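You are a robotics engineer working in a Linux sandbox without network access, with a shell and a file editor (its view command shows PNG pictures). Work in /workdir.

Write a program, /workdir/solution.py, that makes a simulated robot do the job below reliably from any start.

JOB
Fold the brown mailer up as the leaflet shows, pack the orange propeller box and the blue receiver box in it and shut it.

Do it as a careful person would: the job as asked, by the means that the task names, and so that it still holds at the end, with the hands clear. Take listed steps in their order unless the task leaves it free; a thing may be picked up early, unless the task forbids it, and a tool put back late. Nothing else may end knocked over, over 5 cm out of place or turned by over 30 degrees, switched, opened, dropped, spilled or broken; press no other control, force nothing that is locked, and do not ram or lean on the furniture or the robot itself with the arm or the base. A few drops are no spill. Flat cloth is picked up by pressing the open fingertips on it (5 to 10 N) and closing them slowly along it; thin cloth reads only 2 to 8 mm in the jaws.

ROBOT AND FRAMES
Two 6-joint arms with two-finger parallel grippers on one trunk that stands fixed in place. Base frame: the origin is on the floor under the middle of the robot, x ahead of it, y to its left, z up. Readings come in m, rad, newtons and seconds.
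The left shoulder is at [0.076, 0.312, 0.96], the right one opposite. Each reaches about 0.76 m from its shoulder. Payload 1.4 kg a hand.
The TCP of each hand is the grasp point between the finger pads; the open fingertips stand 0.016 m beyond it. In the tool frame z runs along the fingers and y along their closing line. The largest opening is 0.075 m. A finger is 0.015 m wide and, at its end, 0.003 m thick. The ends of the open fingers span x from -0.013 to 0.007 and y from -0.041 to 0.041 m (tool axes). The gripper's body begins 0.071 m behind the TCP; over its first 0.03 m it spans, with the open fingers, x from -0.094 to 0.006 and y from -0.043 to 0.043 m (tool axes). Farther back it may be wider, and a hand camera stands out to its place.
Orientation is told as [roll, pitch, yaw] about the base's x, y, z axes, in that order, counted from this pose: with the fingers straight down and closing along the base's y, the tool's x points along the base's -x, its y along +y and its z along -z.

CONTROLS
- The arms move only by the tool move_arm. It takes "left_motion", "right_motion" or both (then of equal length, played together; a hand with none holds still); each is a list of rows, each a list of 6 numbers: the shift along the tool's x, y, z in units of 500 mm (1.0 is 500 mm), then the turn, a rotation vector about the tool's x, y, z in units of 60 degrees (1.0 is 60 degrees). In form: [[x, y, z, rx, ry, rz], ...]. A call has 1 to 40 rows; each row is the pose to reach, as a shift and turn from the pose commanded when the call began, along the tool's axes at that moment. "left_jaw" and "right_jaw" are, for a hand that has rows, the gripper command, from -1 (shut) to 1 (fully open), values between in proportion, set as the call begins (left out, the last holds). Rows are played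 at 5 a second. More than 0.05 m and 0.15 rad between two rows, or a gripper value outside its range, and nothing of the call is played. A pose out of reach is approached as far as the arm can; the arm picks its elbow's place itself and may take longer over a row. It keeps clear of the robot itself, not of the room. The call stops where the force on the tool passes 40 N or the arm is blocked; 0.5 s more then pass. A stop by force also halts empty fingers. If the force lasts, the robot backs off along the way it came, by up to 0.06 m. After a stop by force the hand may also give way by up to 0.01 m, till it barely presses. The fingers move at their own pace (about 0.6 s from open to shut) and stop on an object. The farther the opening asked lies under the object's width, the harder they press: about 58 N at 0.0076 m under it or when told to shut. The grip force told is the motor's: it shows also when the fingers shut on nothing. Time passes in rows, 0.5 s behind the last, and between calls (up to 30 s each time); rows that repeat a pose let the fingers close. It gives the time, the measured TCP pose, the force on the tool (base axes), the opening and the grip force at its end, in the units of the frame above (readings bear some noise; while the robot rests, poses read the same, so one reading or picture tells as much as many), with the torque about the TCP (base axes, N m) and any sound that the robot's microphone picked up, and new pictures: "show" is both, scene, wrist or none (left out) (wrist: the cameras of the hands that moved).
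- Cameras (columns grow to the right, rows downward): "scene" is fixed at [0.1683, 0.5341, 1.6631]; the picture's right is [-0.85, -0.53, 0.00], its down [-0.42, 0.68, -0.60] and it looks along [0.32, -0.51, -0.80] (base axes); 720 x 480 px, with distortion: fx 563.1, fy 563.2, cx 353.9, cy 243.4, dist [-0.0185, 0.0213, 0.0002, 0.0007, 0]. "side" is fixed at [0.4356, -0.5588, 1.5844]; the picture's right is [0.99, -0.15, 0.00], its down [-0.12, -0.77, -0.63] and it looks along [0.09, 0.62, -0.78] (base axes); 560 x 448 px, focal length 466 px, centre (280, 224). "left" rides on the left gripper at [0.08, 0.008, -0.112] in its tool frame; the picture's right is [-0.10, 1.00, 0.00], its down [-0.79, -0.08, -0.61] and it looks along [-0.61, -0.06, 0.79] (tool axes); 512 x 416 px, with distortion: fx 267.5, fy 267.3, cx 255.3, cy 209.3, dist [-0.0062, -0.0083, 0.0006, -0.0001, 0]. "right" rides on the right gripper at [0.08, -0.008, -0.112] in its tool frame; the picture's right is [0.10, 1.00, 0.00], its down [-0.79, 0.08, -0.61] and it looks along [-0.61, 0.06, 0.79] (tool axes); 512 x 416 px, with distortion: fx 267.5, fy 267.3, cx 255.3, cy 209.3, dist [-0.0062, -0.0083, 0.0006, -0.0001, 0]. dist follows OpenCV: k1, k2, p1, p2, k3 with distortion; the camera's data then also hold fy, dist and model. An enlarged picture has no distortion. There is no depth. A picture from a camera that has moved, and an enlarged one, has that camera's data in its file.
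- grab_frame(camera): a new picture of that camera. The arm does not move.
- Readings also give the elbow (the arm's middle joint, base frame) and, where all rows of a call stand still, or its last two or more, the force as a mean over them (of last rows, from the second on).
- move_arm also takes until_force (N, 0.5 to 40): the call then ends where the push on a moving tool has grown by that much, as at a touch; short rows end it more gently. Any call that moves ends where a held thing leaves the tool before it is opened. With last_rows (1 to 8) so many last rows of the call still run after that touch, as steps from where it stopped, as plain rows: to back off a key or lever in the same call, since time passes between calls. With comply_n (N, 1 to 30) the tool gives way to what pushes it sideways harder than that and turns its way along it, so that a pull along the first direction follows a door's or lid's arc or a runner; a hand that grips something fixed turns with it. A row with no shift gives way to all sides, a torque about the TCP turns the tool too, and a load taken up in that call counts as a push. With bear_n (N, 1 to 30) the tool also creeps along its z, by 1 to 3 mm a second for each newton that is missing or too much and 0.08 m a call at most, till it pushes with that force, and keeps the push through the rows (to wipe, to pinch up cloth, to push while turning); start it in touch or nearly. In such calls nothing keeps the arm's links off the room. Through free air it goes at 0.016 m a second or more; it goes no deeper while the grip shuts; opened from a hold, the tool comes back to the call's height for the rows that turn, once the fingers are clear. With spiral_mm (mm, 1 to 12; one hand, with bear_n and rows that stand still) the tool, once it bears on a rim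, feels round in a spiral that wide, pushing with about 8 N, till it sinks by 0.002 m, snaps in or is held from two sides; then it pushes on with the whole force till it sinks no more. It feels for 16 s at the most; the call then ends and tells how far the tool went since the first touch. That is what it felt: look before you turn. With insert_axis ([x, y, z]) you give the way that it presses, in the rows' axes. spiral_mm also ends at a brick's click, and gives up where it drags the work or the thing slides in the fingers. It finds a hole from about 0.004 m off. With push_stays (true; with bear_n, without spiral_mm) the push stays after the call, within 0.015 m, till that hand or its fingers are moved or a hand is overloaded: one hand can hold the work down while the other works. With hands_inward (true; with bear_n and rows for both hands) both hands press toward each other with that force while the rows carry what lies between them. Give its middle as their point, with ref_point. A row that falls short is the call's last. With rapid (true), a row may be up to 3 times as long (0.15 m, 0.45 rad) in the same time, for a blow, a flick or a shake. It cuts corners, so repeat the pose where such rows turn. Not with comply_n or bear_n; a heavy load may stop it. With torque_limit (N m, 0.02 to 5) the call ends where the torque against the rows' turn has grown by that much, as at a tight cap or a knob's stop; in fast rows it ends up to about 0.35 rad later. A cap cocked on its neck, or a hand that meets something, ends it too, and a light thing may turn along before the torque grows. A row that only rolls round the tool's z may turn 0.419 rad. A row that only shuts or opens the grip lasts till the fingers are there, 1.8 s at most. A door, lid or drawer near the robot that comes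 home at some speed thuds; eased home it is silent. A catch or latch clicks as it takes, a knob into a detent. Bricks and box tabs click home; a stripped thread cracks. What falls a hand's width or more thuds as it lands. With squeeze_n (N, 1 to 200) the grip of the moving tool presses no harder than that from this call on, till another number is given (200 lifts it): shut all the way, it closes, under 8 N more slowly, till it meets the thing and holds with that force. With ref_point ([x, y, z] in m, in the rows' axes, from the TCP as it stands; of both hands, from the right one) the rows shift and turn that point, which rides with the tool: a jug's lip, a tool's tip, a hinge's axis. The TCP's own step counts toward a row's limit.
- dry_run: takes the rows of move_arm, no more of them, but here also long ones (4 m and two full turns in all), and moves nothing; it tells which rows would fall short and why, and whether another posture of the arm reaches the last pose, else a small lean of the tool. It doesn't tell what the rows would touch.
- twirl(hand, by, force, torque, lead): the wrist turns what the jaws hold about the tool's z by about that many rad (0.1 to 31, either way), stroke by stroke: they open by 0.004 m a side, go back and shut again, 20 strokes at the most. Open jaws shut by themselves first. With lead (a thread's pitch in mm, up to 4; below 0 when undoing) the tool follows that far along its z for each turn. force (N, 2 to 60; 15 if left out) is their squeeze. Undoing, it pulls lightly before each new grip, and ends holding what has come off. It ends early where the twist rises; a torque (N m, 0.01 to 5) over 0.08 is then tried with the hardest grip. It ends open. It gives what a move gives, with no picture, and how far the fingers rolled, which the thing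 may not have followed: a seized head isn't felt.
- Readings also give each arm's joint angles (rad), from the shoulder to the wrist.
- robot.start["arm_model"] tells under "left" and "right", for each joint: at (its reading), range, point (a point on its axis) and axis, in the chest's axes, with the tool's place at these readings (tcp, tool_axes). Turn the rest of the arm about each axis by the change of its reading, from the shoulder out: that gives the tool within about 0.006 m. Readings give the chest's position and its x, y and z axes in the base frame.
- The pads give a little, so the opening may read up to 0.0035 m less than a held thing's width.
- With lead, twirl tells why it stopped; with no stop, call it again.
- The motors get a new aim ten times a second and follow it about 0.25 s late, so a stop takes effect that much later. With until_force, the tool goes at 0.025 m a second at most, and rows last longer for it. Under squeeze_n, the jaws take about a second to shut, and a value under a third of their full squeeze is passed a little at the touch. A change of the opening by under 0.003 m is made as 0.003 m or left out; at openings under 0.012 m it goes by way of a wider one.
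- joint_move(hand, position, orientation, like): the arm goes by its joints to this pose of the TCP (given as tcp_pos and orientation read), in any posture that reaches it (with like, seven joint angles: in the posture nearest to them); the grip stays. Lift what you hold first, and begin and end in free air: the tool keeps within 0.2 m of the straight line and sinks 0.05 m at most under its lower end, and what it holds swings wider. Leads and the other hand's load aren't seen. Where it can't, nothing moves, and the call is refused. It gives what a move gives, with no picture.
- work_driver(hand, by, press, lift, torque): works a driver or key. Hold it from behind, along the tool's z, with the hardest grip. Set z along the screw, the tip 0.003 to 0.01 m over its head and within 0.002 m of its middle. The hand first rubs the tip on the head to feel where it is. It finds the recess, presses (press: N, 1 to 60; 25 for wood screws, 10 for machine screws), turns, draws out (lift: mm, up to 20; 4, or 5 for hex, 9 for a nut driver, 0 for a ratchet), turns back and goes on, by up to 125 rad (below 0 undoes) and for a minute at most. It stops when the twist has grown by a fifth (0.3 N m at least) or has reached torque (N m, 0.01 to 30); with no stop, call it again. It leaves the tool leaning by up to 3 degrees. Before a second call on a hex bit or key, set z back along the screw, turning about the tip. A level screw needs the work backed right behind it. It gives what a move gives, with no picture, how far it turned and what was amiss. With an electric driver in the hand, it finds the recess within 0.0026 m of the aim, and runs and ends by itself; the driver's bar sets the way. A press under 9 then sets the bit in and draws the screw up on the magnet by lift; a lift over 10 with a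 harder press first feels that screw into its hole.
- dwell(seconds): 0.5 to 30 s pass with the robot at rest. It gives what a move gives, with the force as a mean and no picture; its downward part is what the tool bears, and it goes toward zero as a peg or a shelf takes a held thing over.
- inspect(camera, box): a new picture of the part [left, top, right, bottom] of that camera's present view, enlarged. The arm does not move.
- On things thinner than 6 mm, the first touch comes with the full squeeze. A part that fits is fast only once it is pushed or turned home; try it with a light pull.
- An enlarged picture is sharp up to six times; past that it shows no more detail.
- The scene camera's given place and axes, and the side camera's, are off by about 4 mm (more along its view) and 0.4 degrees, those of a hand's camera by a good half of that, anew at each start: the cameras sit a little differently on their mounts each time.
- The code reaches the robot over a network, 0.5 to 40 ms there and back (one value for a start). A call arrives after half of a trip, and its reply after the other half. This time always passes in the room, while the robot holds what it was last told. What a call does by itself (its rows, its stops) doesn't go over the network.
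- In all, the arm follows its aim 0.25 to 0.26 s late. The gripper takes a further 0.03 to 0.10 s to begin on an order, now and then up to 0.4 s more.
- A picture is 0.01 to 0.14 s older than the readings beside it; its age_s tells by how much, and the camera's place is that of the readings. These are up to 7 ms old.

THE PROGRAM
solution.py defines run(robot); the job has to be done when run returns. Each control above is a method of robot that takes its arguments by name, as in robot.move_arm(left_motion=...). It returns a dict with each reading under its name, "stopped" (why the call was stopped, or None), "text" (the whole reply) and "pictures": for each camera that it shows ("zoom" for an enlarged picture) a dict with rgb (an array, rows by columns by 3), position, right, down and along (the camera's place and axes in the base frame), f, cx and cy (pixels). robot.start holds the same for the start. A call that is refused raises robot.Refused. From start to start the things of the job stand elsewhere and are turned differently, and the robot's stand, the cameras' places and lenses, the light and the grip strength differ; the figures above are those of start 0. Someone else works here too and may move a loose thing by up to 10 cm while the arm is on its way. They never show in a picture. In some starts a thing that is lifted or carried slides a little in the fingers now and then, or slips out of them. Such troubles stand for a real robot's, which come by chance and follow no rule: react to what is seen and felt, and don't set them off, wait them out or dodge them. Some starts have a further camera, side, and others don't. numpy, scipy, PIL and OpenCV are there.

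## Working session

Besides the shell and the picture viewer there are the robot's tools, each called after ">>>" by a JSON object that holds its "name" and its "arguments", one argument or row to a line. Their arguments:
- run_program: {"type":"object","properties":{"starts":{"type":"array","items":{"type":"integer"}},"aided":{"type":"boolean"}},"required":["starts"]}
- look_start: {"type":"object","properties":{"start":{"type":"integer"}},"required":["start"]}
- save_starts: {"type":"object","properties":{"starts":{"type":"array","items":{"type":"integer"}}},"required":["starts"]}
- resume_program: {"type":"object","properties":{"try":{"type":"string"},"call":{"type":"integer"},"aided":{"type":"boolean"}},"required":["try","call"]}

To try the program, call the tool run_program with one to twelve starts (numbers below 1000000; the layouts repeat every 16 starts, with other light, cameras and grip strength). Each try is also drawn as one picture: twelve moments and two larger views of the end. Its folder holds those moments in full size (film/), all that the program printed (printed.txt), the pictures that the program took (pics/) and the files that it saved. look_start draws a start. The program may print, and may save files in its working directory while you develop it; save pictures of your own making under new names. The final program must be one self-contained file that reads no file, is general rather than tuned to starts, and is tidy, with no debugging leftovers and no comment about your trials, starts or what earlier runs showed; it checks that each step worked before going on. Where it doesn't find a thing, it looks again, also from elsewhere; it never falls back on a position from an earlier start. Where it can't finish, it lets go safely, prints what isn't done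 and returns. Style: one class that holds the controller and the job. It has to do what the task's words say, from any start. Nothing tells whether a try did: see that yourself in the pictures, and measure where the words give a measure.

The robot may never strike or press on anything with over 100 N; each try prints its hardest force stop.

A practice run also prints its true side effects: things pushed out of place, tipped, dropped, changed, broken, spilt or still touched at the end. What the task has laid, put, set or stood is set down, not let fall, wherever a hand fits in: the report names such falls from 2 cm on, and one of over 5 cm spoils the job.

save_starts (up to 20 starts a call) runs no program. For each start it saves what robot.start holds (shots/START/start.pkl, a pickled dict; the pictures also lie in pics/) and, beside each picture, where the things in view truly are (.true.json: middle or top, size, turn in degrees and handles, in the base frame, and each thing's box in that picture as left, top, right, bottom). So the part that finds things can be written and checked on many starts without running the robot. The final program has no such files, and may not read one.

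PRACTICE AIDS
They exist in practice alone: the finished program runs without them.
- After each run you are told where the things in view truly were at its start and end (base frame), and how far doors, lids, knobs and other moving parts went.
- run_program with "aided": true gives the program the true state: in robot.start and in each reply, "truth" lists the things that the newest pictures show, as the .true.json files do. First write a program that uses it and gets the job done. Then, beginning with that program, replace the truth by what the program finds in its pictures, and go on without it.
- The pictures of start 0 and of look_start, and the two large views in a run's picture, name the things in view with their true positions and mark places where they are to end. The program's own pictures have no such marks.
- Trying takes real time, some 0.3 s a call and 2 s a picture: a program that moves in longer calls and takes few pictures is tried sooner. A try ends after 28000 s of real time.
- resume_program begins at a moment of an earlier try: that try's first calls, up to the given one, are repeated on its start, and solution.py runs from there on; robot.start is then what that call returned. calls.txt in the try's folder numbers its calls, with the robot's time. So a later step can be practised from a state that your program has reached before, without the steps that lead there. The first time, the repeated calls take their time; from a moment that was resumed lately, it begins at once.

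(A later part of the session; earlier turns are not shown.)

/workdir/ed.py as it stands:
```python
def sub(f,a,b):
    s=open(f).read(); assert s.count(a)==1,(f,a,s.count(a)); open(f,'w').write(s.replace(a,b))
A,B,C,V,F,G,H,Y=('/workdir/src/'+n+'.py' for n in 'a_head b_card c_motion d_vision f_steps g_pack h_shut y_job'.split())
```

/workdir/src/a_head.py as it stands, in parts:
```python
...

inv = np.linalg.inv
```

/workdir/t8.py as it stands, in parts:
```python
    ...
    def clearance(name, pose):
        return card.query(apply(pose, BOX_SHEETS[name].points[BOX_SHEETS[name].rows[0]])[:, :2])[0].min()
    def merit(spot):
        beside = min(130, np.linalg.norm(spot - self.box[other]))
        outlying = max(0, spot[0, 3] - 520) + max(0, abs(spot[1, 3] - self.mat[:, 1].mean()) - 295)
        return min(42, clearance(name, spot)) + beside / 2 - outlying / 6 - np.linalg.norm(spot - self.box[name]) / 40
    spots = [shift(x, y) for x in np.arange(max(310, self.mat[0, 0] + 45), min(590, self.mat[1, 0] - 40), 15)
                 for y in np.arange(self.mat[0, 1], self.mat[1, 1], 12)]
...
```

```bash
cd /workdir && python - <<'EOF'
from ed import *
sub(Y,"""            return min(42, clearance(name, spot)) + beside / 2 - outlying / 6 - np.linalg.norm(spot - self.box[name]) / 40
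""","""            across = (spot - self.bench)[1, 3] * (self.box[name] - self.bench)[1, 3] < 0
            way = np.linalg.norm(spot - self.box[name])
            return min(42, clearance(name, spot)) + beside / 2 - outlying / 6 - way / 40 - 100 * across
""")
sub(A,"inv = np.linalg.inv\n\n\n","inv = np.linalg.inv\n\n\n") if False else None
EOF
cat src/b_card.py
```

```text
def mailer_panels():
    """The blank as name: (parent, distance of the crease from the middle, heading away from the crease, outline)."""
    def whole(half):
        return half + [(-x, y) for x, y in half[::-1]]

    panels = {
        'floor': (None, 0, 0, whole([(86, -51), (86, 51)])),
        'front': ('floor', 51, -90, whole([(5.2, -99.2), (9.1, -103), (10.5, -108.2), (84, -108.2), (84, -51)])),
        'back': ('floor', 51, 90, whole([(84, 51), (84, 108)])),
        'lid': ('back', 108, 90, whole([(78, 108), (78, 207.7)])),
        'tuck': ('lid', 207.7, 90, whole([(74, 207.7), (74, 238), (72.3, 247), (67.5, 254), (60.5, 259), (52, 260.5)]))}
    ear = [(83.4, 53), (127, 53), (130.5, 57), (130.5, 91.5), (106, 106), (83.4, 107)]
    wing = [(77.4, 110), (92, 114), (100, 120), (110, 130), (120, 142.5), (127, 154), (127, 187), (77.4, 204.5)]
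    for end, sign, away in (('left ', -1, 180), ('right ', 1, 0)):
        for name, parent, crease, outline in (
                ('front ear', 'front', 83.4, [(x, -y) for x, y in ear[::-1]]),
                ('back ear', 'back', 83.4, ear),
                ('outer', 'floor', 86, [(86, -52), (142.8, -52), (142.8, 52), (86, 52)]),
                ('top', end + 'outer', 142.8, [(142.8, -49.3), (147.5, -49.3), (147.5, 49.3), (142.8, 49.3)]),
                ('inner', end + 'top', 147.5, [(147.5, -49.3), (203.6, -46.3), (203.6, 46.3), (147.5, 49.3)]),
                ('wing', 'lid', 77.4, wing)):
            panels[end + name] = (parent, crease, away, [(sign * x, y) for x, y in outline[::sign]])
    return panels


def box_panels(size):
    """A small box as a sheet of the same kind: its top, with four sides to be folded down."""
    x, y, height = size / [2, 2, 1] - CARD / 2
    panels = {'top': (None, 0, 0, [(x, -y), (x, y), (-x, y), (-x, -y)])}
    for away, near, half in ((0, x, y), (90, y, x), (180, x, y), (270, y, x)):
        side = [(near, -half, 0), (near + height, -half, 0), (near + height, half, 0), (near, half, 0)]
        panels[away] = ('top', near, away, apply(turn('z', away), side)[:, :2])
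    return panels


def make_sheet(panels):
    """A foldable sheet: its creases, a map of its panels at 1 mm, and close-set points along their outlines."""
    creases = {name: turn('z', away) @ shift(distance) for name, (_, distance, away, _) in panels.items()}
    chart, rings, cut, hinged = np.full((600, 600), -1, np.int32), [], [], []
    for number, (name, (parent, *_, corners)) in enumerate(panels.items()):
        corners = np.c_[corners, np.zeros(len(corners))]
        cv2.fillPoly(chart, [np.round(corners[:, :2] + 300).astype(np.int32)], number)
        ring = np.vstack([np.linspace(a, b, 1 + int(np.linalg.norm(b - a) / 7), endpoint=False)
                          for a, b in zip(corners, np.roll(corners, -1, 0))])
        middles = (ring + np.roll(ring, -1, 0)) / 2
        on = {other: np.abs(apply(inv(creases[other]), middles)[:, 0]) < 0.7
              for other in panels if panels[other][0] == name or parent and other == name}
        rings.append(ring)
        cut.append(~np.any(list(on.values()), 0))
        hinged.append(on.get(name, np.zeros(len(ring), bool)))
    rows = np.split(np.arange(sum(map(len, rings))), np.cumsum([len(ring) for ring in rings])[:-1])
    return SimpleNamespace(
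        parents={name: panel[0] for name, panel in panels.items()}, creases={name: (c, inv(c)) for name, c in creases.items()},
        chart=chart, points=np.vstack(rings), rows=rows, following=np.concatenate([np.roll(row, -1) for row in rows]),
        panel=np.repeat(np.arange(len(rows)), [len(row) for row in rows]), cut=np.concatenate(cut), hinged=np.concatenate(hinged))


BLANK = make_sheet(mailer_panels())
FLAT = dict.fromkeys(BLANK.parents, 0.0)
BOXES = {'orange': np.array([110.0, 38, 17]), 'blue': np.array([66.0, 46, 17])}
BOX_SHEETS = {name: make_sheet(box_panels(size)) for name, size in BOXES.items()}


def panel_frames(fold, sheet=BLANK):
    """For each panel, the pose that takes its middle plane from the flat sheet to its place at these fold angles."""
    frames = {}
    for name, parent in sheet.parents.items():
        crease, back = sheet.creases[name]
        frames[name] = frames[parent] @ crease @ turn('y', -fold[name]) @ back if parent else shift(z=CARD / 2)
    return frames


def make_view(picture):
    """A picture without distortion as logarithmic brightness and hues, with its lens and its camera's given pose."""
    focal, centre = np.array([picture['f'], picture.get('fy', picture['f'])]), np.array([picture['cx'], picture['cy']])
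    lens = np.array([[focal[0], 0, centre[0]], [0, focal[1], centre[1]], [0, 0, 1]])
    maps = cv2.initUndistortRectifyMap(lens, np.array(picture.get('dist', [0.0] * 5), float), None, lens,
                                       picture['rgb'].shape[1::-1], cv2.CV_32FC1)
    rgb = cv2.remap(picture['rgb'].astype(np.float32), *maps, cv2.INTER_LINEAR, borderMode=cv2.BORDER_REPLICATE)
    red, green, blue = np.log(cv2.GaussianBlur(rgb, (0, 0), 0.7) + 12).transpose(2, 0, 1)
    pose = shift(*np.array(picture['position']) * 1000 - [0, 0, TABLE_HEIGHT])
    pose[:3, :3] = Rotation.from_matrix(np.c_[picture['right'], picture['down'], picture['along']]).as_matrix()
    return SimpleNamespace(focal=focal, centre=centre, given=pose, pose=pose, free=np.ones(red.shape, np.float32),
                           light=(red + green + blue) / 3, warmth=red - blue - 0.05, green=green - (red + blue) / 2)


def project(view, points):
    local = (np.asarray(points, float) - view.pose[:3, 3]) @ view.pose[:3, :3]
    return local[..., :2] / np.maximum(local[..., 2:], 20) * view.focal + view.centre


def on_table(view, pixels, height=0.0):
    """Where the rays through the pixels meet a level plane."""
    rays = np.insert((pixels - view.centre) / view.focal, 2, 1, -1) @ view.pose[:3, :3].T
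    return view.pose[:3, 3] + rays * (height - view.pose[2, 3]) / np.minimum(rays[..., 2:], -1e-3)


def sample(image, pixels):
    return cv2.remap(image, pixels.astype(np.float32).reshape(-1, pixels.shape[-2], 2), None, cv2.INTER_LINEAR).reshape(pixels.shape[:-1])


def plan(views, feature, height=0.0):
    """The views' mean of a feature over the table, as seen from above; zero where none of them sees it."""
    points, total, weights = np.insert(PLAN, 2, height, -1), 0, 0.05
    for view in views:
        pixels = project(view, points)
        weight = sample(view.free, pixels)
        total, weights = total + weight * sample(feature(view), pixels), weights + weight
    return (total / weights).astype(np.float32)


def search(image, outline, border, step):
    """The pose at which an outline (a map at 1 mm) is best filled, and its border best left empty, in a plan image; and
    how well, up to 1."""
    outline = np.uint8(outline)
    ring = cv2.dilate(outline, np.ones((2 * border + 1,) * 2)) - outline
    weights = (outline / outline.sum() - ring / ring.sum()).astype(np.float32) * 8
    span = np.arange(-1, 1.01, 1 / np.ceil(np.hypot(*np.argwhere(ring).T - 300).max() / 4))
    offsets = np.stack(np.meshgrid(*[span * (len(span) - 1) * 2] * 2, indexing='ij'), -1)
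    best = -1, None
    for yaw in range(0, 360, step):
        template = sample(weights, offsets @ turn('z', yaw)[:2, :2] + 300)
        _, score, _, (column, row) = cv2.minMaxLoc(cv2.filter2D(image, -1, template, borderType=cv2.BORDER_CONSTANT))
        best = max(best, (score, shift(*PLAN[row, column]) @ turn('z', yaw)), key=lambda choice: choice[0])
    return best[::-1]


def colour_of(thing, view):
    """How much each pixel has the colour of the mailer, the mat or a box, from -1 to 1. The blue box is bluer than the mat,
    and the orange one redder than card, which is itself redder in the shade."""
    red_over_green, green_over_blue = view.warmth / 2 - view.green, view.warmth / 2 + view.green
    mat = np.minimum((-view.warmth - 0.15) / 0.08, (0.03 - green_over_blue) / 0.05)
    margins = {'mailer': [view.warmth / 0.25],
               'mat': [mat],
               'blue': [(np.median(np.append(green_over_blue[mat > 0], -0.17)) - green_over_blue - 0.125) / 0.08],
               'orange': [(red_over_green - np.interp(np.exp(view.light), [90, 145], [0.46, 0.22])) / 0.08, (green_over_blue - 0.4) / 0.12]}
    return np.clip(np.min(margins[thing], 0), -1, 1)


def finger_apex(image, guess):
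    """The topmost point of the dark finger near a pixel."""
    left, top = np.round(guess).astype(int) - 20
    patch = cv2.resize(image[top:top + 44, left:left + 41], None, fx=4, fy=4, interpolation=cv2.INTER_CUBIC)
    labels = cv2.connectedComponents(np.uint8(patch < np.percentile(patch, [3, 55]).mean()))[1]
    rows, columns = np.nonzero(labels == np.bincount(labels[labels > 0]).argmax())
    end = rows < rows.min() + 16
    return np.array([columns[end].mean() - 1.5, rows.min() - 2]) / 4 + [left, top]


def draw(view, sheet, pose, fold):
    """The outlines of a folded sheet in a view: their corners' pixels, and for the pieces between them the middle, the
    outward direction and a weight, which is zero where no edge would show."""
    frames = pose @ np.array(list(panel_frames(fold, sheet).values()))
    turns, places = frames[:, :3, :3], frames[:, :3, 3]
    eyes = np.einsum('fji,fj->fi', turns, view.pose[:3, 3] - places)
    facing = np.sign(eyes[:, 2])
    points = sheet.points + np.outer(facing[sheet.panel], [0, 0, CARD / 2])
    points = np.einsum('nij,nj->ni', turns[sheet.panel], points) + places[sheet.panel]
    local = ((points + points[sheet.following]) / 2 - places[:, None]) @ turns
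    behind, pieces = np.nonzero(local[..., 2] * facing[:, None] < -CARD)
    eye, end = eyes[behind], local[behind, pieces]
    hits = np.clip(eye[:, :2] + (end - eye)[:, :2] * eye[:, 2:] / (eye - end)[:, 2:] + 300.5, 0, 599).astype(int)
    shown = sheet.cut | sheet.hinged & (np.abs([fold[name] for name in sheet.parents]) > 35)[sheet.panel]
    shown[pieces[sheet.chart[hits[:, 1], hits[:, 0]] == behind]] = False
    corners = project(view, points)
    way, middles = corners[sheet.following] - corners, (corners[sheet.following] + corners) / 2
    length = np.hypot(*way.T) + 1e-6
    outward = way[:, ::-1] * [-1, 1] * (facing[sheet.panel] / length)[:, None]
    return corners, middles, outward, shown * np.minimum(length / 6, 1) * (sample(view.free, middles) > 0.99)


def track(views, sheet, shape, doubt, pairs=()):
    """Fit a sheet to the views. `shape` gives its pose and fold angles from values that are expected to lie within `doubt`
    of zero; `pairs` of them are also tried against each other. Each view's `match` image tells how much a pixel speaks
    for the sheet (1) or against it (-1).
    Returns the values, their information matrix, the share of the outline that was found, and a score by which fits to
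    the same views compare."""
    def coarse_score(values):
        score = -0.3 * np.sum((values / doubt) ** 2)
        for view, (cover, edges) in zip(views, maps):
            corners, middles, outward, weight = draw(view, sheet, *shape(values))
            mask = np.zeros(cover.shape, np.uint8)
            for row in sheet.rows:
                cv2.fillPoly(mask, [np.clip(corners[row] * 4 - 6, -3e4, 3e4).astype(np.int32)], 1, shift=4)
            column, row = (np.round(middles[weight > 0]) // 2).astype(int).T
            slant = np.round(np.arctan2(*outward[weight > 0].T[::-1]) * 8 / np.pi).astype(int) % 8
            crowd = np.maximum(1 - cdist(middles[weight > 0], middles[weight > 0]) / 9, 0) @ weight[weight > 0]
            score += cover[mask > 0].sum() + weight[weight > 0] / np.maximum(crowd / 1.5, 1) @ edges[slant, row, column]
        return score

    def coarse_maps(view):
        slopes = np.array([[cv2.Sobel(image, -1, *order) / 4 for order in ((1, 0), (0, 1))] for image in (view.light, view.warmth)])
        across = np.array([np.linalg.norm(slopes[:, 0] * cos(slant) + slopes[:, 1] * sin(slant), axis=0) for slant in np.arange(8) * 22.5])
        edges = np.minimum(np.maximum(across - np.roll(across, 4, 0), 0) / 0.16, 1).astype(np.float32)
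        edges = [cv2.GaussianBlur(cv2.dilate(edge, np.ones((3, 3))), (0, 0), 1.6)[::2, ::2] - 0.3 for edge in edges]
        return cv2.blur(view.match * view.free, (4, 4))[2::4, 2::4] / 6, np.array(edges)

    def find_edges(view, values, reach):
        _, middles, outward, weight = draw(view, sheet, *shape(values))
        steps = np.arange(-reach - 2.5, reach + 2.6, 0.5)
        lines = middles[:, None] + outward[:, None] * steps[:, None]
        light, warmth, match, free = (sample(image, lines) for image in (view.light, view.warmth, view.colour, view.free))
        strength = np.hypot(light[:, 7:-3] - light[:, 3:-7], warmth[:, 7:-3] - warmth[:, 3:-7])
        strength *= (match[:, :-10] > 0.25) * (free[:, 10:] > 0.99)
        steps = steps[5:-5]
        best = (np.minimum(strength, 0.3 + strength / 5) * np.exp(-0.5 * (steps / reach) ** 2)).argmax(1)
        near = strength ** 4 * (np.abs(steps - steps[best, None]) < 1.6)
        offset = near @ steps / (near.sum(1) + 1e-12)
        return middles + outward * offset[:, None], outward, weight, np.clip((strength[np.arange(len(best)), best] - 0.05) / 0.15, 0, 1)

    def misses(values):
        return np.concatenate([((draw(view, sheet, *shape(values))[1] - pixels) * outward).sum(1)
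                               for view, (pixels, outward, *_) in zip(views, found)])

    maps, values, units = [coarse_maps(view) for view in views], np.zeros(len(doubt)), np.eye(len(doubt))
    ways = [*(units * doubt), *((units[a] - units[b]) * min(doubt[a], doubt[b]) for a, b in pairs)]
    for span, count in ((2.5, 13), (1.2, 9), (0.5, 7), (0.2, 7)):
        for way in ways:
            if span * way.max() > 3.2:
                values = max((values + way * step for step in np.linspace(-span, span, count)), key=coarse_score)
    for reach in (9, 6, 4, 3, 2, 2):
        found = [find_edges(view, values, reach) for view in views]
        weight, strength = (np.concatenate([edges[k] for edges in found]) for k in (2, 3))
        miss = misses(values)
        slope = np.array([misses(values + 0.05 * unit) - miss for unit in units]).T / 0.05
        step = np.zeros(len(doubt))
        for _ in range(5):
            trust = weight * strength / (1 + ((miss + slope @ step) / (reach / 3)) ** 2) / 4
            information = slope.T * trust @ slope + np.diag(doubt ** -2.0)
            step = -np.linalg.solve(information, slope.T @ (trust * miss) + values / doubt ** 2)
        values = values + step
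    return SimpleNamespace(values=values, information=information, found=4 * trust.sum() / (weight.sum() + 10), score=coarse_score(values))
```

```bash
cd /workdir && cat src/d_vision.py
```

```text
    # ---------------------------------------------------------------- seeing

    def camera_pose(self, camera, given):
        if camera in SIDE:
            given = self.true_pose(camera, given @ inv(self.seat[camera])) @ self.seat[camera]
        return given @ twist(self.skew[camera])

    def mask_arms(self, camera, view):
        view.camera, view.pose, view.free = camera, self.camera_pose(camera, view.given), np.ones_like(view.light)
        for hand in SIDE:
            pose, width = self.tip(hand), self.opening(hand)
            if hand == camera:
                view.free[int(0.72 * len(view.free)):] = 0
                for side in (1, -1):
                    corners = project(view, apply(pose, (FINGER_HULL + [0, width / 2, 0]) * [1, side, 1]))
                    cv2.fillConvexPoly(view.free, cv2.convexHull(corners.astype(np.int32)), 0)
                continue
            balls = np.vstack([self.balls(hand, pose, width), self.upper_arm(hand, pose)])
            depths = (balls[:, :3] - view.pose[:3, 3]) @ view.pose[:3, 2]
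            for pixel, radius, depth in zip(project(view, balls[:, :3]), balls[:, 3] + 9, depths):
                if depth > radius:
                    cv2.circle(view.free, pixel.astype(int).tolist(), int(radius * view.focal[0] / depth), 0, -1)
        return view

    def outline(self):
        frames = panel_frames(self.fold).values()
        return [apply(self.mailer @ frame, BLANK.points[row[::2]]) for frame, row in zip(frames, BLANK.rows)]

    def in_sight(self, camera):
        """The share of the mailer that no arm hides from a fixed camera."""
        view = self.mask_arms(camera, self.fixed[camera])
        return sample(view.free, project(view, np.vstack(self.outline()))).mean()

    def see(self, camera, margin=None):
        """A new view. With a margin, that of a fixed camera is enlarged to the mailer and so much around it."""
        if margin and camera in self.fixed:
            view, points = self.fixed[camera], np.vstack(self.outline())
            pixels = np.vstack([project(view, points + margin * step) for step in np.vstack([np.eye(3), -np.eye(3)])])
            box = np.clip([pixels.min(0), pixels.max(0)], 0, view.free.shape[::-1]).astype(int)
            if np.ptp(box, axis=0).min() > 40:
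                return self.mask_arms(camera, make_view(self.robot.inspect(camera=camera, box=box.ravel().tolist())['pictures']['zoom']))
        return self.mask_arms(camera, make_view(self.robot.grab_frame(camera=camera)['pictures'][camera]))

    def paint(self, views, thing):
        """Prepare the views for tracking a thing. The wood around the mat has the colour of the card, so it tells nothing."""
        for view in views:
            view.colour = view.match = colour_of(thing, view)
            if thing == 'mailer':
                behind = on_table(view, np.dstack(np.indices(view.free.shape)[::-1]))[..., :2]
                on_mat = ((behind > self.mat[0] + 8) & (behind < self.mat[1] - 8)).all(-1)
                view.match = np.where(on_mat, view.colour, np.minimum(view.colour, 0))
            else:
                size = int(8 * view.focal[0] / view.pose[2, 3]) | 1
                view.colour = view.match = cv2.morphologyEx(view.colour, cv2.MORPH_CLOSE, np.ones((size, size)))
        return views

    def vantages(self):
        """Bring the hands to one place after another from which the table can be seen."""
        for x, y, camera in ((300, 330, 150), (390, 190, 170), (330, 400, 180), (420, 260, 120)):
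            self.travel({hand: hand_pose([x, y * side, 165], camera * side, 14) for hand, side in SIDE.items()}, dict.fromkeys(SIDE, 75))
            yield

    def find_mat(self, views):
        blue = np.uint8(plan(views, lambda view: colour_of('mat', view)) > 0.3)
        _, labels, stats, _ = cv2.connectedComponentsWithStats(cv2.morphologyEx(blue, cv2.MORPH_OPEN, np.ones((5, 5))))
        points = PLAN[(labels > 0) & (stats[labels, cv2.CC_STAT_AREA] > 500)]
        if len(points) > 2000:
            self.mat = np.percentile(points, [0.3, 99.7], axis=0)
        return len(points) > 2000

    def find_blank(self):
        """Find the mat and the flat blank with the fixed cameras."""
        views = []
        for _ in self.vantages():
            views += [self.see(camera) for camera in self.fixed]
            if self.find_mat(views):
                self.mailer, score = search(plan(self.paint(views, 'mailer'), lambda view: view.match), BLANK.chart >= 0, 16, 4)
                if score > 0.5:
                    self.seen_at = self.mailer
                    return
        raise RuntimeError('the flat mailer is not to be seen')

    def find_box(self, name, views):
        """Look for a box in each view, and try what each suggests against them all. Returns the share of its outline that
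        was found."""
        def suggestion(view):
            image = plan([view], lambda view: view.match, height)
            image[((PLAN < self.mat[0] - 100) | (PLAN > self.mat[1] + 100)).any(-1)] = -1
            return search(image, sheet.chart == 0, 12, 10)

        def fit(guess):
            def shape(values):
                return guess @ shift(*values[:2], height - CARD) @ turn('z', values[2]), dict.fromkeys(sheet.parents, -90)

            result = track(views, sheet, shape, np.array([8, 8, 8.0]))
            result.pose = shift(z=CARD - height) @ shape(result.values)[0]
            return result

        sheet, height = BOX_SHEETS[name], BOXES[name][2]
        guesses = [guess for guess, score in map(suggestion, self.paint(views, name)) if score > 0.33]
        if not guesses:
            return 0
        best = max((fit(guess @ turn('z', swing)) for guess in guesses for swing in (0, 90)), key=lambda result: result.score)
        self.box[name] = best.pose
        self.note('box', name, best.score, best.found)
        return best.found

    def locate(self, name):
        if not any(self.find_box(name, [self.see(camera) for camera in self.skew]) > 0.17 for _ in self.vantages()):
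            raise RuntimeError(f'the {name} box is not to be seen')

    def expect(self, panel, angle, doubt, failed=None):
        """Note the angle that a step should have left a crease at, and the angle if it has failed."""
        self.fold[panel], self.doubt[panel] = angle, doubt
        if failed is not None:
            self.otherwise[panel] = failed

    def fit_mailer(self, views, pose, fold, stray, doubts):
        def shape(values):
            loose = {panel: fold[panel] + value for panel, value in zip(doubts, values[3:])}
            return pose @ shift(*values[:2]) @ turn('z', values[2]), {**fold, **loose}

        index = {panel: 3 + number for number, panel in enumerate(doubts)}
        pairs = [(index[BLANK.parents[panel]], index[panel]) for panel in index
                 if BLANK.parents[panel] in index and not panel.endswith(('ear', 'wing'))]
        fit = track(views, BLANK, shape, np.array([stray, stray, stray / 2.5, *doubts.values()]), pairs)
        fit.pose, fit.fold = shape(fit.values)
        return fit

    def look(self, *hands, stray=8):
        """Measure the mailer's pose and its loose creases with the fixed cameras and those of these hands."""
        def best(poses, stray):
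            return max((self.fit_mailer(views, pose, fold, stray, self.doubt) for pose in poses for fold in folds), key=lambda fit: fit.score)

        def take_views(margin):
            return self.paint([self.see(camera, margin) for camera in (*hands, *self.fixed)
                               if camera in SIDE or self.in_sight(camera) > 0.2], 'mailer')

        folds = [self.fold, self.otherwise] if max(abs(self.fold[panel] - self.otherwise[panel]) for panel in FLAT) > 6 else [self.fold]
        views = take_views(3 * stray + 10)
        fit = best([self.mailer], stray)
        self.note('look', views, stray, fit)
        if fit.found < 0.38 or np.hypot(*fit.values[:2]) > 2.5 * stray:
            views = take_views(150)
            self.mailer = best([self.mailer, self.seen_at], 45).pose
            views = take_views(40)
            fit = best([self.mailer, fit.pose], 8)
            self.note('look', views, 45, fit)
        if fit.found < 0.3:
            raise InterruptedError('the mailer is not to be seen')
        self.mailer = self.seen_at = fit.pose
        self.fold, self.otherwise, self.doubt = fit.fold, dict(fit.fold), dict.fromkeys(self.doubt, 4.0)
        return views

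    def stand_by(self, *hands, out=60, height=30):
        """Bring the hands to their own sides of the mailer, where their cameras see it."""
        x, y = max(350, self.mailer[0, 3]), self.mailer[1, 3]
        goals = {hand: hand_pose([x, y + out * SIDE[hand], height], 180, 15, 38 * SIDE[hand]) @ shift(25, 0, -150) for hand in hands}
        self.travel(goals, dict.fromkeys(hands, 75))

    def watch(self, *hands, stray=8, **place):
        self.stand_by(*hands, **place)
        return self.look(*hands, stray=stray)

    # ---------------------------------------------------------------- calibration

    def viewpoints(self, hand, count):
        """Poses from which a hand's camera sees the blank, with the joints spread as widely as they can be."""
        side, middle, obstacles = SIDE[hand], apply(self.mailer, [0, 48, 0]), self.obstacles([OTHER[hand]])
        poses = [hand_pose(middle + [x, y * side, 0], camera * side, lean, tilt) @ shift(25, 0, -back)
                 for x, y, back in ((-70, 0, 150), (-10, 70, 130), (-10, -20, 170)) for camera in range(60, 241, 30)
                 for lean in (-12, 12, 38) for tilt in (-42, -20, 0, 20, 42)]
        poses = [pose for pose in poses if self.solve(hand, pose)[1] > 0.15 and self.gap(hand, pose, 75, obstacles) > 40]
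        joints = np.array([self.solve(hand, pose)[0] for pose in poses]) * [2, 1.5, 1.5, 1, 1, 0.6]
        chosen = [joints[:, 5].argmin()]
        while len(chosen) < count:
            chosen.append(cdist(joints, joints[chosen]).min(1).argmax())
        return [poses[index] for index in sorted(chosen, key=lambda index: joints[index, 5])]

    def sight_blank(self, view):
        """The flat blank's pose before a camera, and the weights of that measurement; None if it is not clearly seen."""
        def shape(values):
            return self.mailer @ twist(values / scale), FLAT

        scale = np.repeat([1, 180 / np.pi], 3)
        fit = track(self.paint([view], 'mailer'), BLANK, shape, np.array([20, 20, 14, 2.5, 2.5, 4]))
        spread = (inv(fit.information) + np.diag(np.repeat([0.5, 0.15], 3) ** 2)) / np.outer(scale, scale)
        self.note('sight', view, fit.found, fit.values)
        return (view, inv(view.pose) @ shape(fit.values)[0], inv(np.linalg.cholesky(spread))) if fit.found > 0.35 else None

    def adjust(self, sights, apexes):
        """Fit the errors of both arms and all cameras to the sights of the blank. Returns the share that agrees."""
        def take_on(values):
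            values = values * doubt
            self.mailer = blank @ shift(*values[:2]) @ turn('z', values[2])
            self.error = dict(zip(SIDE, values[3:51].reshape(2, 24)))
            self.skew = dict(zip(self.skew, values[51:].reshape(-1, 6)))

        def misses(values):
            take_on(values)
            poses = [weights @ untwist(inv(self.camera_pose(view.camera, view.given) @ seen) @ self.mailer) for view, seen, weights in sights]
            tips = [apply(inv(self.seat[hand] @ twist(self.skew[hand])), FINGER_APEX * [[1, -1, 1], [1, 1, 1]]) for hand in apexes]
            return np.r_[np.ravel(poses), np.ravel([tip[:, :2] / tip[:, 2:] - rays for tip, rays in zip(tips, apexes.values())]) / 0.002, values]

        arm = np.repeat([0.05, 0.01, 1.0, 0.005, 10, 0.02], [6, 6, 3, 3, 3, 3])
        cameras = [np.repeat([2.3, 0.0045] if camera in SIDE else [5, 0.008], 3) for camera in self.skew]
        blank, doubt = self.mailer, np.concatenate([[15, 15, 3], arm, arm, *cameras])
        values = np.zeros(len(doubt))
        for loss in ('soft_l1', 'cauchy'):
            values = least_squares(misses, values, loss=loss, f_scale=2.5, max_nfev=8).x
        return np.mean(np.linalg.norm(misses(values)[:6 * len(sights)].reshape(-1, 6), axis=1) < 7)

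    def calibrate(self):
        """Measure the arms and the cameras against the flat blank. Tells whether the measurements agree."""
        sights, apexes, clearest = [], {}, dict.fromkeys(self.fixed, 0.3)
        for hand in SIDE:
            self.park(OTHER[hand])
            views = []
            for pose in self.viewpoints(hand, 11):
                self.travel({hand: pose}, {hand: 75})
                views.append(self.see(hand))
                for camera in self.fixed:
                    if self.in_sight(camera) > clearest[camera] + 0.15:
                        clearest[camera] = self.in_sight(camera)
                        sights.append(self.sight_blank(self.see(camera, 45)))
            sights += map(self.sight_blank, views)
            view, backdrop = views[-1], np.percentile([np.exp(view.light) for view in views], 75, axis=0)
            guesses = project(view, apply(self.tip(hand), FINGER_APEX * [[1, -1, 1], [1, 1, 1]]))
            apexes[hand] = (np.array([finger_apex(backdrop, guess) for guess in guesses]) - view.centre) / view.focal
        sights = [sight for sight in sights if sight]
        self.note('cal', sights, apexes)
        agreeing = self.adjust(sights, apexes)
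        self.aim = {hand: self.true_pose(hand, self.command[hand]) for hand in SIDE}
        return agreeing > 0.8 and min(sum(view.camera == hand for view, *_ in sights) for hand in SIDE) >= 7
```

```bash
cd /workdir && cat src/f_steps.py
```

```text
    # ---------------------------------------------------------------- sliding the mailer

    def slide(self, tracks):
        """Press the shut fingertips on a thing at the first point of each hand's track and draw it along the rest."""
        poses = {}
        for hand, track in tracks.items():
            way = track[-1] - track[-2]
            lag = way / np.linalg.norm(way) * min(14, 4 + np.linalg.norm(track[-1] - track[0]) / 2)
            track = np.vstack([track, track[-1] + np.outer([0.5, 1, 1, 1], lag)]) + [0, 0, 1.5]
            choices = [[hand_pose(point, SIDE[hand] * camera, lean) for point in track]
                       for lean in (0, 8, 16, 28, 40) for camera in (120, 90, 150, 65, 180)]
            poses[hand] = max(choices, key=lambda choice: min(0.1, self.reachable(hand, choice[::3] + [shift(z=70) @ choice[-1]])))
        self.travel({hand: shift(z=4) @ poses[hand][0] for hand in poses}, dict.fromkeys(poses, 0))
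        self.play({hand: poses[hand][:1] * 4 + poses[hand] for hand in poses}, bear_n=4)
        self.glide({hand: [shift(z=60) @ self.aim[hand]] for hand in poses})
        for hand in poses:
            self.resync(hand)

    def places_toward(self, goal, pivot, share, count):
        """Poses of the mailer on a share of the way to the goal, turning about the pivot."""
        way = apply(goal, pivot) - apply(self.mailer, pivot)
        swing = wrap(heading(goal[:, 0]) - heading(self.mailer[:, 0]))
        return [shift(*way * min(1, 2 * k if share < 1 else k)) @ self.mailer @ shift(*pivot) @ turn('z', swing * k)
                @ inv(shift(*pivot)) for k in np.linspace(0, share, count)]

    def placed(self, goal, slack=1.0):
        off = inv(goal) @ self.mailer
        return np.hypot(*off[:2, 3]) < 15 * slack and abs(heading(off[:, 0])) < 6 * slack

    def slide_blank(self, goal):
        """Draw and turn the flat blank with both hands to a pose in which both arms can work on it."""
        rows, columns = np.nonzero(cv2.distanceTransform(np.uint8(BLANK.chart >= 0), cv2.DIST_L2, 3)[::10, ::10] > 18)
        spots = np.c_[columns * 10 - 300, rows * 10 - 300, np.full(len(rows), CARD)]

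        def usable(share):
            tracks = np.stack([apply(place, spots) for place in self.places_toward(goal, [0, 48, 0], share, 26)], 1)
            return {hand: tracks[(tracks[..., 0].min(1) > max(270, self.mat[0, 0] + 5)) &
                                 (np.hypot(tracks[..., 0] - 60, tracks[..., 1] - 300 * side).max(1) < 505)]
                    for hand, side in SIDE.items()}

        for _ in self.until(lambda: self.placed(goal), 'the blank would not slide into place', 9):
            swing = abs(wrap(heading(goal[:, 0]) - heading(self.mailer[:, 0])))
            for share in np.array([1, 0.6]) / np.ceil(swing / 60 + 0.01):
                tracks = usable(share)
                apart = tracks['left'][:, None, ::5] - tracks['right'][None, :, ::5]
                score = np.minimum(apart[..., 1].min(2), 270) - 0.05 * np.abs(apart[..., 0]).max(2)
                if score.size and score.max() > 222:
                    left, right = np.unravel_index(score.argmax(), score.shape)
                    self.slide({'left': tracks['left'][left], 'right': tracks['right'][right]})
                    self.mailer = self.places_toward(goal, [0, 48, 0], share, 2)[-1]
                    break
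            else:
                way = apply(goal, [0, 48, 0]) - apply(self.mailer, [0, 48, 0])
                starts = apply(self.mailer, spots)
                starts = starts[np.minimum(starts[:, 0], starts[:, 0] + way[0]) > max(270, self.mat[0, 0] + 5)]
                far = {hand: np.hypot(starts[:, 0] - 60, starts[:, 1] - 300 * side) for hand, side in SIDE.items()}
                hand = min(far, key=lambda hand: far[hand].min())
                start = starts[(np.maximum(far[hand], 470) + 0.1 * np.linalg.norm(starts - self.mailer[:3, 3], axis=1)).argmin()]
                self.park(OTHER[hand])
                self.slide({hand: start + np.outer(np.linspace(0, 1, 26), way)})
                self.mailer = shift(*way) @ self.mailer
            self.watch(*SIDE, stray=30)

    def park(self, *hands):
        away = {hand: self.parked(hand) for hand in hands if np.abs(self.aim[hand] - self.parked(hand)).max() > 1}
        if away:
            self.travel(away)

    # ---------------------------------------------------------------- folding

    def crease(self, panel):
        """Frame on the table under a panel's crease in the flat blank, x pointing away from the middle."""
        return self.mailer @ BLANK.creases[panel][0]

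    def across(self, crease, pad, out, lean, reach):
        """A hand that closes across a crease, its camera toward the robot and its fingers swung outward by `out`. The
        point `pad` lies on the closing line at the fingertips, `reach` outward of the middle."""
        side = -np.sign(crease[0, 1])
        middle = np.array(pad) - reach * np.array([cos(out), 0, sin(out)])
        return crease @ hand_pose(middle, 90 * side, lean, -side * out)

    def hand_at(self, panel):
        """The hand on whose side a panel lies."""
        return 'left' if self.crease(panel)[1, 0] > 0 else 'right'

    def loosen(self, panel, ahead, length, lean, swing):
        """Raise a flat flap a little, so far `ahead` of its middle: one fingertip bears inside the crease while the other
        takes the flap's edge and swings it up."""
        hand, crease = self.hand_at(panel), self.crease(panel)
        along = ahead * np.sign(crease[0, 1])
        self.travel({hand: self.across(crease, [length + 5.5, along, 6], -0.8, lean, 37.5)}, {hand: 75})
        with suppress(InterruptedError):
            self.press(hand, 20)
            self.move(hand, jaw=0, rest=7, squeeze_n=12)
            self.press(hand, 24)
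            width, depth = self.opening(hand), self.aim[hand][2, 3] + 1
            inner = (inv(crease) @ self.tip(hand))[0, 3] - width / 2
            for out in range(3, swing + 1, 3):
                if self.opening(hand) > length:
                    self.move(hand, self.across(crease, [inner, along, depth], out, lean, -width / 2), pace=6, rest=0)
                    depth -= np.clip((27 - self.push(hand)) / 4, -1, 2)
            self.robot.dwell(seconds=4)
        self.say('loosened',hand[0],[panel],((0,0,0),200))
        self.move(hand, shift(z=2) @ self.tip(hand), jaw=75, rest=4, squeeze_n=200)
        self.rise(hand, 40, rest=0)
        self.expect(panel, 10, 6)

    def hold(self, hand, pose, force):
        """Bear on the floor with shut fingers. That may draw the mailer along, so the other hand's camera looks again."""
        self.travel({hand: shift(z=7) @ pose}, {hand: 0})
        self.press(hand, force)
        self.look(OTHER[hand])

    def ramp(self, crease, angle, radius, along, out, beyond, width, lean=12):
        """The outer finger's pad on a flap's edge that stands at an angle, the fingertip `beyond` it."""
        edge = [radius * cos(angle), along, CARD + radius * sin(angle)]
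        return self.across(crease, edge, out, lean, width / 2) @ shift(z=beyond)

    def fold_front(self):
        hand = self.hand_at('front')
        self.hold(OTHER[hand], self.across(self.crease('front'), [-87, 0, CARD], 32, 12, 0), 14)
        crease = self.crease('front')
        along = 22 * np.sign(crease[0, 1])

        def pose(angle, radius):
            return self.ramp(crease, angle, radius, along, np.interp(angle, [16, 50, 140], [-24, -28, -26]),
                             np.interp(angle, [26, 58, 90, 140], [12, 14, 11, 6]), 24)

        self.travel({hand: self.across(crease, [62, along, 3], -24, 12, 12)}, {hand: 24})
        self.move(hand, pose(26, 50), pace=6, rest=0)
        self.move(hand, *[pose(angle, np.interp(angle, [26, 60], [50, 53])) for angle in range(30, 143, 4)], pace=8)
        self.say('front on',hand[0],['front','left front ear'],((0,0,0),200))
        self.robot.dwell(seconds=12)
        self.move(hand, *[pose(angle, 55) for angle in range(134, 65, -6)], pace=8, rest=0)
        self.rise(hand, 45)
        self.rise(OTHER[hand], 30)
        self.expect('front', 90, 35)
        for end in SIDE:
            self.expect(end + ' front ear', -24, 12)

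    def fold_back(self):
        hand = self.hand_at('back')
        self.hold(OTHER[hand], self.across(self.crease('back'), [-37, 0, CARD], 31, 12, 0), 17)
        crease = self.crease('back')
        P=['back','lid','tuck']; Z=((0,60,50),200)

        def under(angle, radius):
            return self.ramp(crease, angle, radius, 0, np.interp(angle, [3, 20, 45, 70], [-24, -28, -22, -4]),
                             np.interp(angle, [3, 15, 50], [8, 12, 20]), 40)

        def holding(angle, grip, back=0, lead=0):
            hinge = np.array([57 * cos(angle), 0, 57 * sin(angle) + CARD / 2])
            return self.across(crease, hinge + grip * np.array([sin(back), 0, cos(back)]), -back, 12, lead)

        def leading(angle):
            return holding(angle, grip - np.interp(angle, [0, 20, 80, 104], [0, -2, -1, 3]),
                           np.interp(angle, [40, 90, 112, 140], [0, 18, 18, 0]), np.interp(angle, [0, 50, 95, 112, 138], [4, 18, 18, 8, 3]))

        def wall():
            return heading(apply(inv(crease) @ self.tip(hand), [0, 0, grip])[::2])

        edge = apply(inv(BLANK.creases['back'][0]) @ panel_frames(self.fold)['tuck'], [0, 260.5, -CARD])[::2]
        first, radius = max(2.8, heading(edge)), np.hypot(*edge)
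        start = shift(*crease[:3, 0] * 13) @ under(first, radius)
        self.travel({hand: start @ shift(z=-first / 2)}, {hand: 40})
        self.move(hand, start, *[under(angle, radius - np.interp(angle, [3, 10, 70], [0, 2, 4])) for angle in np.arange(first, 71, 2.5)],
                  self.across(crease, [70, 0, 96], -2, 12, 20), pace=10)
        self.move(hand, holding(0, 88), jaw=0, rest=5)
        self.press(hand, 6)
        grip = self.tip(hand)[2, 3] - CARD / 2
        self.move(hand, *map(leading, range(0, 97, 4)), pace=6)
        self.say('96 %.0f'%wall(),hand[0],P,Z)
        angle = 96
        while wall() < 106 and angle < 124:
            angle += 6
            self.move(hand, leading(angle), pace=6)
        away = self.across(crease, [-84, 0, 80], 31, 12, 0)
        self.move(OTHER[hand], away, shift(*crease[:3, 0] * -100) @ away)
        self.move(hand, *map(leading, range(angle + 4, 155, 4)), pace=6)
        self.say('back on',hand[0],P,Z)
        self.robot.dwell(seconds=12)
        self.move(hand, *[holding(angle, grip, (148 - angle) / 3) for angle in range(144, 91, -4)], pace=6)
        self.move(hand, jaw=45, rest=3)
        self.move(hand, self.aim[hand] @ shift(z=-95))
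        for panel, angle, doubt in (('back', 87, 28), ('lid', -23, 28), ('tuck', 20, 15), ('left back ear', -20, 12),
                                    ('right back ear', -20, 12), ('left wing', 0, 5), ('right wing', 0, 5)):
            self.expect(panel, angle, doubt)

    def steer(self, goal, slack=1.0):
        """Take the front wall between the fingers and draw the mailer to a pose."""
        if self.placed(goal, slack):
            return
        for _ in self.until(lambda: self.placed(goal), 'the mailer would not turn into place', 6):
            lid = self.obstacles([])
            lid = lid[np.abs(lid[:, 2]) > 70]
            grips = [(hand, hand_pose([30 * side, -51 - 45 * cos(self.fold['front']), 34], 90 - 90 * side, lean))
                     for hand in SIDE for side in (1, -1) for lean in (0, 15, 30)]
            grips = [(hand, grip) for hand, grip in grips if self.mailer[1, 1] * SIDE[hand] < 0.5
                     and self.apart(self.balls(hand, self.mailer @ grip, 44), lid) > 3 and self.reachable(hand, [self.mailer @ grip]) > 0.05]
            if not grips:
                return
            for share in (1, 0.6, 0.3):
                places = self.places_toward(goal, [0, 0, 0], share, 25)
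                slacks = [min(self.reachable(hand, [shift(z=z) @ place @ grip for place in places[::6] for z in (0, 60)]),
                              0.05 + self.apart(self.balls(hand, self.mailer @ grip, 44), lid) / 60) for hand, grip in grips]
                if max(slacks) > 0.05:
                    break
            hand, grip = grips[np.argmax(slacks)]
            self.park(OTHER[hand])
            self.travel({hand: shift(z=50) @ self.mailer @ grip}, {hand: 44})
            self.move(hand, self.mailer @ grip, pace=10)
            self.move(hand, jaw=0, rest=5)
            self.move(hand, *[shift(z=2.5) @ place @ grip for place in places], places[-1] @ grip, pace=8, rest=2)
            self.move(hand, jaw=30, rest=4)
            self.rise(hand, 60)
            self.mailer = places[-1]
            self.watch(*SIDE, stray=14)

    def beside(self, hand, point, lean, out, reach=0.0):
        """A hand at its own end of the mailer, closing along X, with the camera toward the robot and the wrist tilted
        outward. The point's X counts outward; it lies on the closing line, `reach` inward of the fingertips' middle."""
        x, y, z = point
        side = SIDE[hand]
        return self.at([-side * (x + reach * cos(out)), y, z - reach * sin(out)], -90, lean, side * out)

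    def hold_floor(self, hand, y=0):
        if self.tip(hand)[2, 3] > 15:
            self.stand_by(OTHER[hand], out=110)
            self.hold(hand, self.beside(hand, [14, y, CARD], 24, 22), 22)

    def fold_ear(self, hand, wall):
        """Sweep an ear inward with the shut fingertips, low down so that its wall hardly gives."""
        ear, last = f'{hand} {wall} ear', 146

        def pose(angle, behind=6):
            frame = panel_frames({**self.fold, ear: angle, wall: min(87, self.fold[wall]) - np.interp(angle, [90, 150], [0, 6])})[ear]
            x, y, z = apply(frame, [-SIDE[hand] * 119, 66 if wall == 'back' else -66, -behind])
            return self.beside(hand, [abs(x), y, z], np.interp(angle, [0, 70], [14, 31 if wall == 'back' else 23]), 47)

        first = self.fold[ear] - 3
        start = pose(first, 20)
        self.travel({hand: start @ shift(z=-40)}, {hand: 0})
        self.move(hand, start, *map(pose, np.linspace(first, last, 18)), pace=8, rest=2)
        self.robot.dwell(seconds=6)
        self.move(hand, *map(pose, np.linspace(last, 60, 10)), pose(60) @ shift(z=-50), pace=10)
        self.say('ear off','',[wall,ear],((-SIDE[hand]*80,0,30),110))
        self.expect(ear, 86, 35)
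        self.expect(wall, self.fold[wall] - 5, 8)

    def raise_side(self, hand):
        """Scoop the side flap up, then pinch it and break its upper crease, so that this crease leads in the roll."""
        crease = self.crease(hand + ' outer')

        def under(angle, radius, beyond):
            return self.ramp(crease, angle, radius, 0, np.interp(angle, [5, 40, 70], [-30, -34, -30]), beyond, 36, 20)

        def pinch(outer, slope, reach=0):
            top = [57 * cos(outer), -8 * crease[0, 1], CARD / 2 + 57 * sin(outer)]
            return self.across(crease, top, slope - 90, 20, reach) @ shift(z=3)

        P=[hand+' '+n for n in ('outer','top','inner','front ear','back ear')]+['front','back']; Z=((-SIDE[hand]*110,0,50),130)
        self.travel({hand: self.across(crease, [123, 0, 3], -30, 20, 18)}, {hand: 36})
        self.move(hand, under(10, 116, 15), pace=5, rest=0)
        self.move(hand, *[under(angle, 116, 15) for angle in range(15, 71, 5)], pinch(62, 62, 16), pace=8)
        self.move(hand, pinch(62, 62), jaw=0, pace=4, rest=4, squeeze_n=20)
        self.move(hand, *[pinch(angle, angle) for angle in range(70, 95, 8)], pace=7, rest=4)
        self.say('up',hand[0],P,Z)
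        self.move(hand, *[pinch(94 - 62 * k, 94 + 10 * k) for k in np.linspace(0, 1, 9)], pace=7, rest=2)
        self.say('bent',hand[0],P[:3],Z)
        self.move(hand, pinch(42, 86), jaw=40, pace=10, squeeze_n=200)
        self.move(hand, self.aim[hand] @ shift(z=-80))
        self.say('raised',hand[0],P,Z)
        for panel, angle in (('outer', 36), ('top', 37), ('inner', 10)):
            self.expect(f'{hand} {panel}', angle, 14)

    def square_wall(self, hand, wall):
        """Take an ear between the fingers and draw its wall upright."""
        ear, sign = f'{hand} {wall} ear', 1 if wall == 'back' else -1

        def pose(angle):
            frame = panel_frames({**self.fold, wall: angle, ear: 88})[ear]
            x, y, z = apply(frame, [-SIDE[hand] * 113, sign * 78, 0])
            return self.beside(hand, [abs(x), y, z], 21 + sign * (angle - 80) / 2, 0)

        first = self.fold[wall]
        self.travel({hand: pose(first) @ shift(z=-45)}, {hand: 34})
        self.move(hand, pose(first), pace=10)
        self.move(hand, jaw=0, rest=5, squeeze_n=8)
        self.move(hand, *[shift(*self.mailer[:3, 1] * -sign * k * 9) @ pose(first + k * (94 - first)) for k in np.linspace(0, 1, 5)], pace=4, rest=3)
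        P=[hand+' '+n for n in ('front ear','back ear')]+['front','back']
        self.move(hand, self.tip(hand), jaw=30, rest=3, squeeze_n=200)
        self.move(hand, self.aim[hand] @ shift(z=-45))
        self.say('levelled','',P,((-SIDE[hand]*80,0,50),110))
        self.expect(wall, 88, 8)

    def roll_side(self, hand):
        """Push the side flap up and over the ears with one finger, close the other on it, and draw its tab down."""
        def on_inner(outer, rolled, radius, out, width, behind=2.0):
            slope, top = outer + rolled, outer + min(90, 0.8 * rolled)
            x = 86 + 57 * cos(outer) + 4.7 * cos(top) + radius * cos(slope) + behind * sin(slope)
            z = CARD / 2 + 57 * sin(outer) + 4.7 * sin(top) + radius * sin(slope) - behind * cos(slope)
            return self.beside(hand, [x, 0, z], 21, out, width / 2)

        P=[hand+' '+n for n in ('outer','top','inner','front ear','back ear')]+['front','back']; Z=((-SIDE[hand]*80,0,50),110)
        outer, rolled = self.fold[hand + ' outer'], self.fold[hand + ' top'] + self.fold[hand + ' inner']
        start = on_inner(outer, rolled, 38, 30, 60, 24)
        self.travel({hand: start @ shift(z=-30)}, {hand: 60})
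        self.move(hand, start, on_inner(outer + 10, rolled + 3, 38, 30, 60, 8), on_inner(72, rolled + 5, 37, 28, 60, 4),
                  on_inner(86, max(50, rolled + 10), 36, 26, 60), on_inner(92, max(65, rolled + 15), 35, 24, 60),
                  on_inner(92, 80, 34, 22, 60), pace=7)
        for rolled, out, width in ((84, 21, 45), (104, 17, 41), (122, 13, 35), (138, 9, 28), (152, 5, 20)):
            self.move(hand, on_inner(91, rolled, 33, out, width), jaw=width, pace=6, rest=0)
        self.move(hand, self.beside(hand, [79, 0, 13], 21, 0), pace=6, rest=0)
        self.move(hand, self.beside(hand, [83, 0, 17], 21, 0), jaw=0, rest=6, squeeze_n=40)
        self.say('shut',hand[0],P,Z)
        clicks, height = self.clicks, self.tip(hand)[2, 3]
        self.move(hand, jaw=0, rest=2, squeeze_n=14)
        for sink in (7, 11, 15, 18):
            if self.clicks == clicks:
                self.move(hand, self.beside(hand, [83, 0, height - sink], 21, 0), pace=3)
                self.say('z%d'%sink,hand[0],P[:3],Z)
        self.move(hand, shift(z=2) @ self.tip(hand), jaw=30, rest=3, squeeze_n=200)
        self.rise(hand, 70)
        self.say('off',hand[0],P,Z)
        for panel, sprung in (('outer', 51), ('top', 55), ('inner', 55)):
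            self.expect(f'{hand} {panel}', 90, 4 if self.clicks > clicks else 16, sprung)
```

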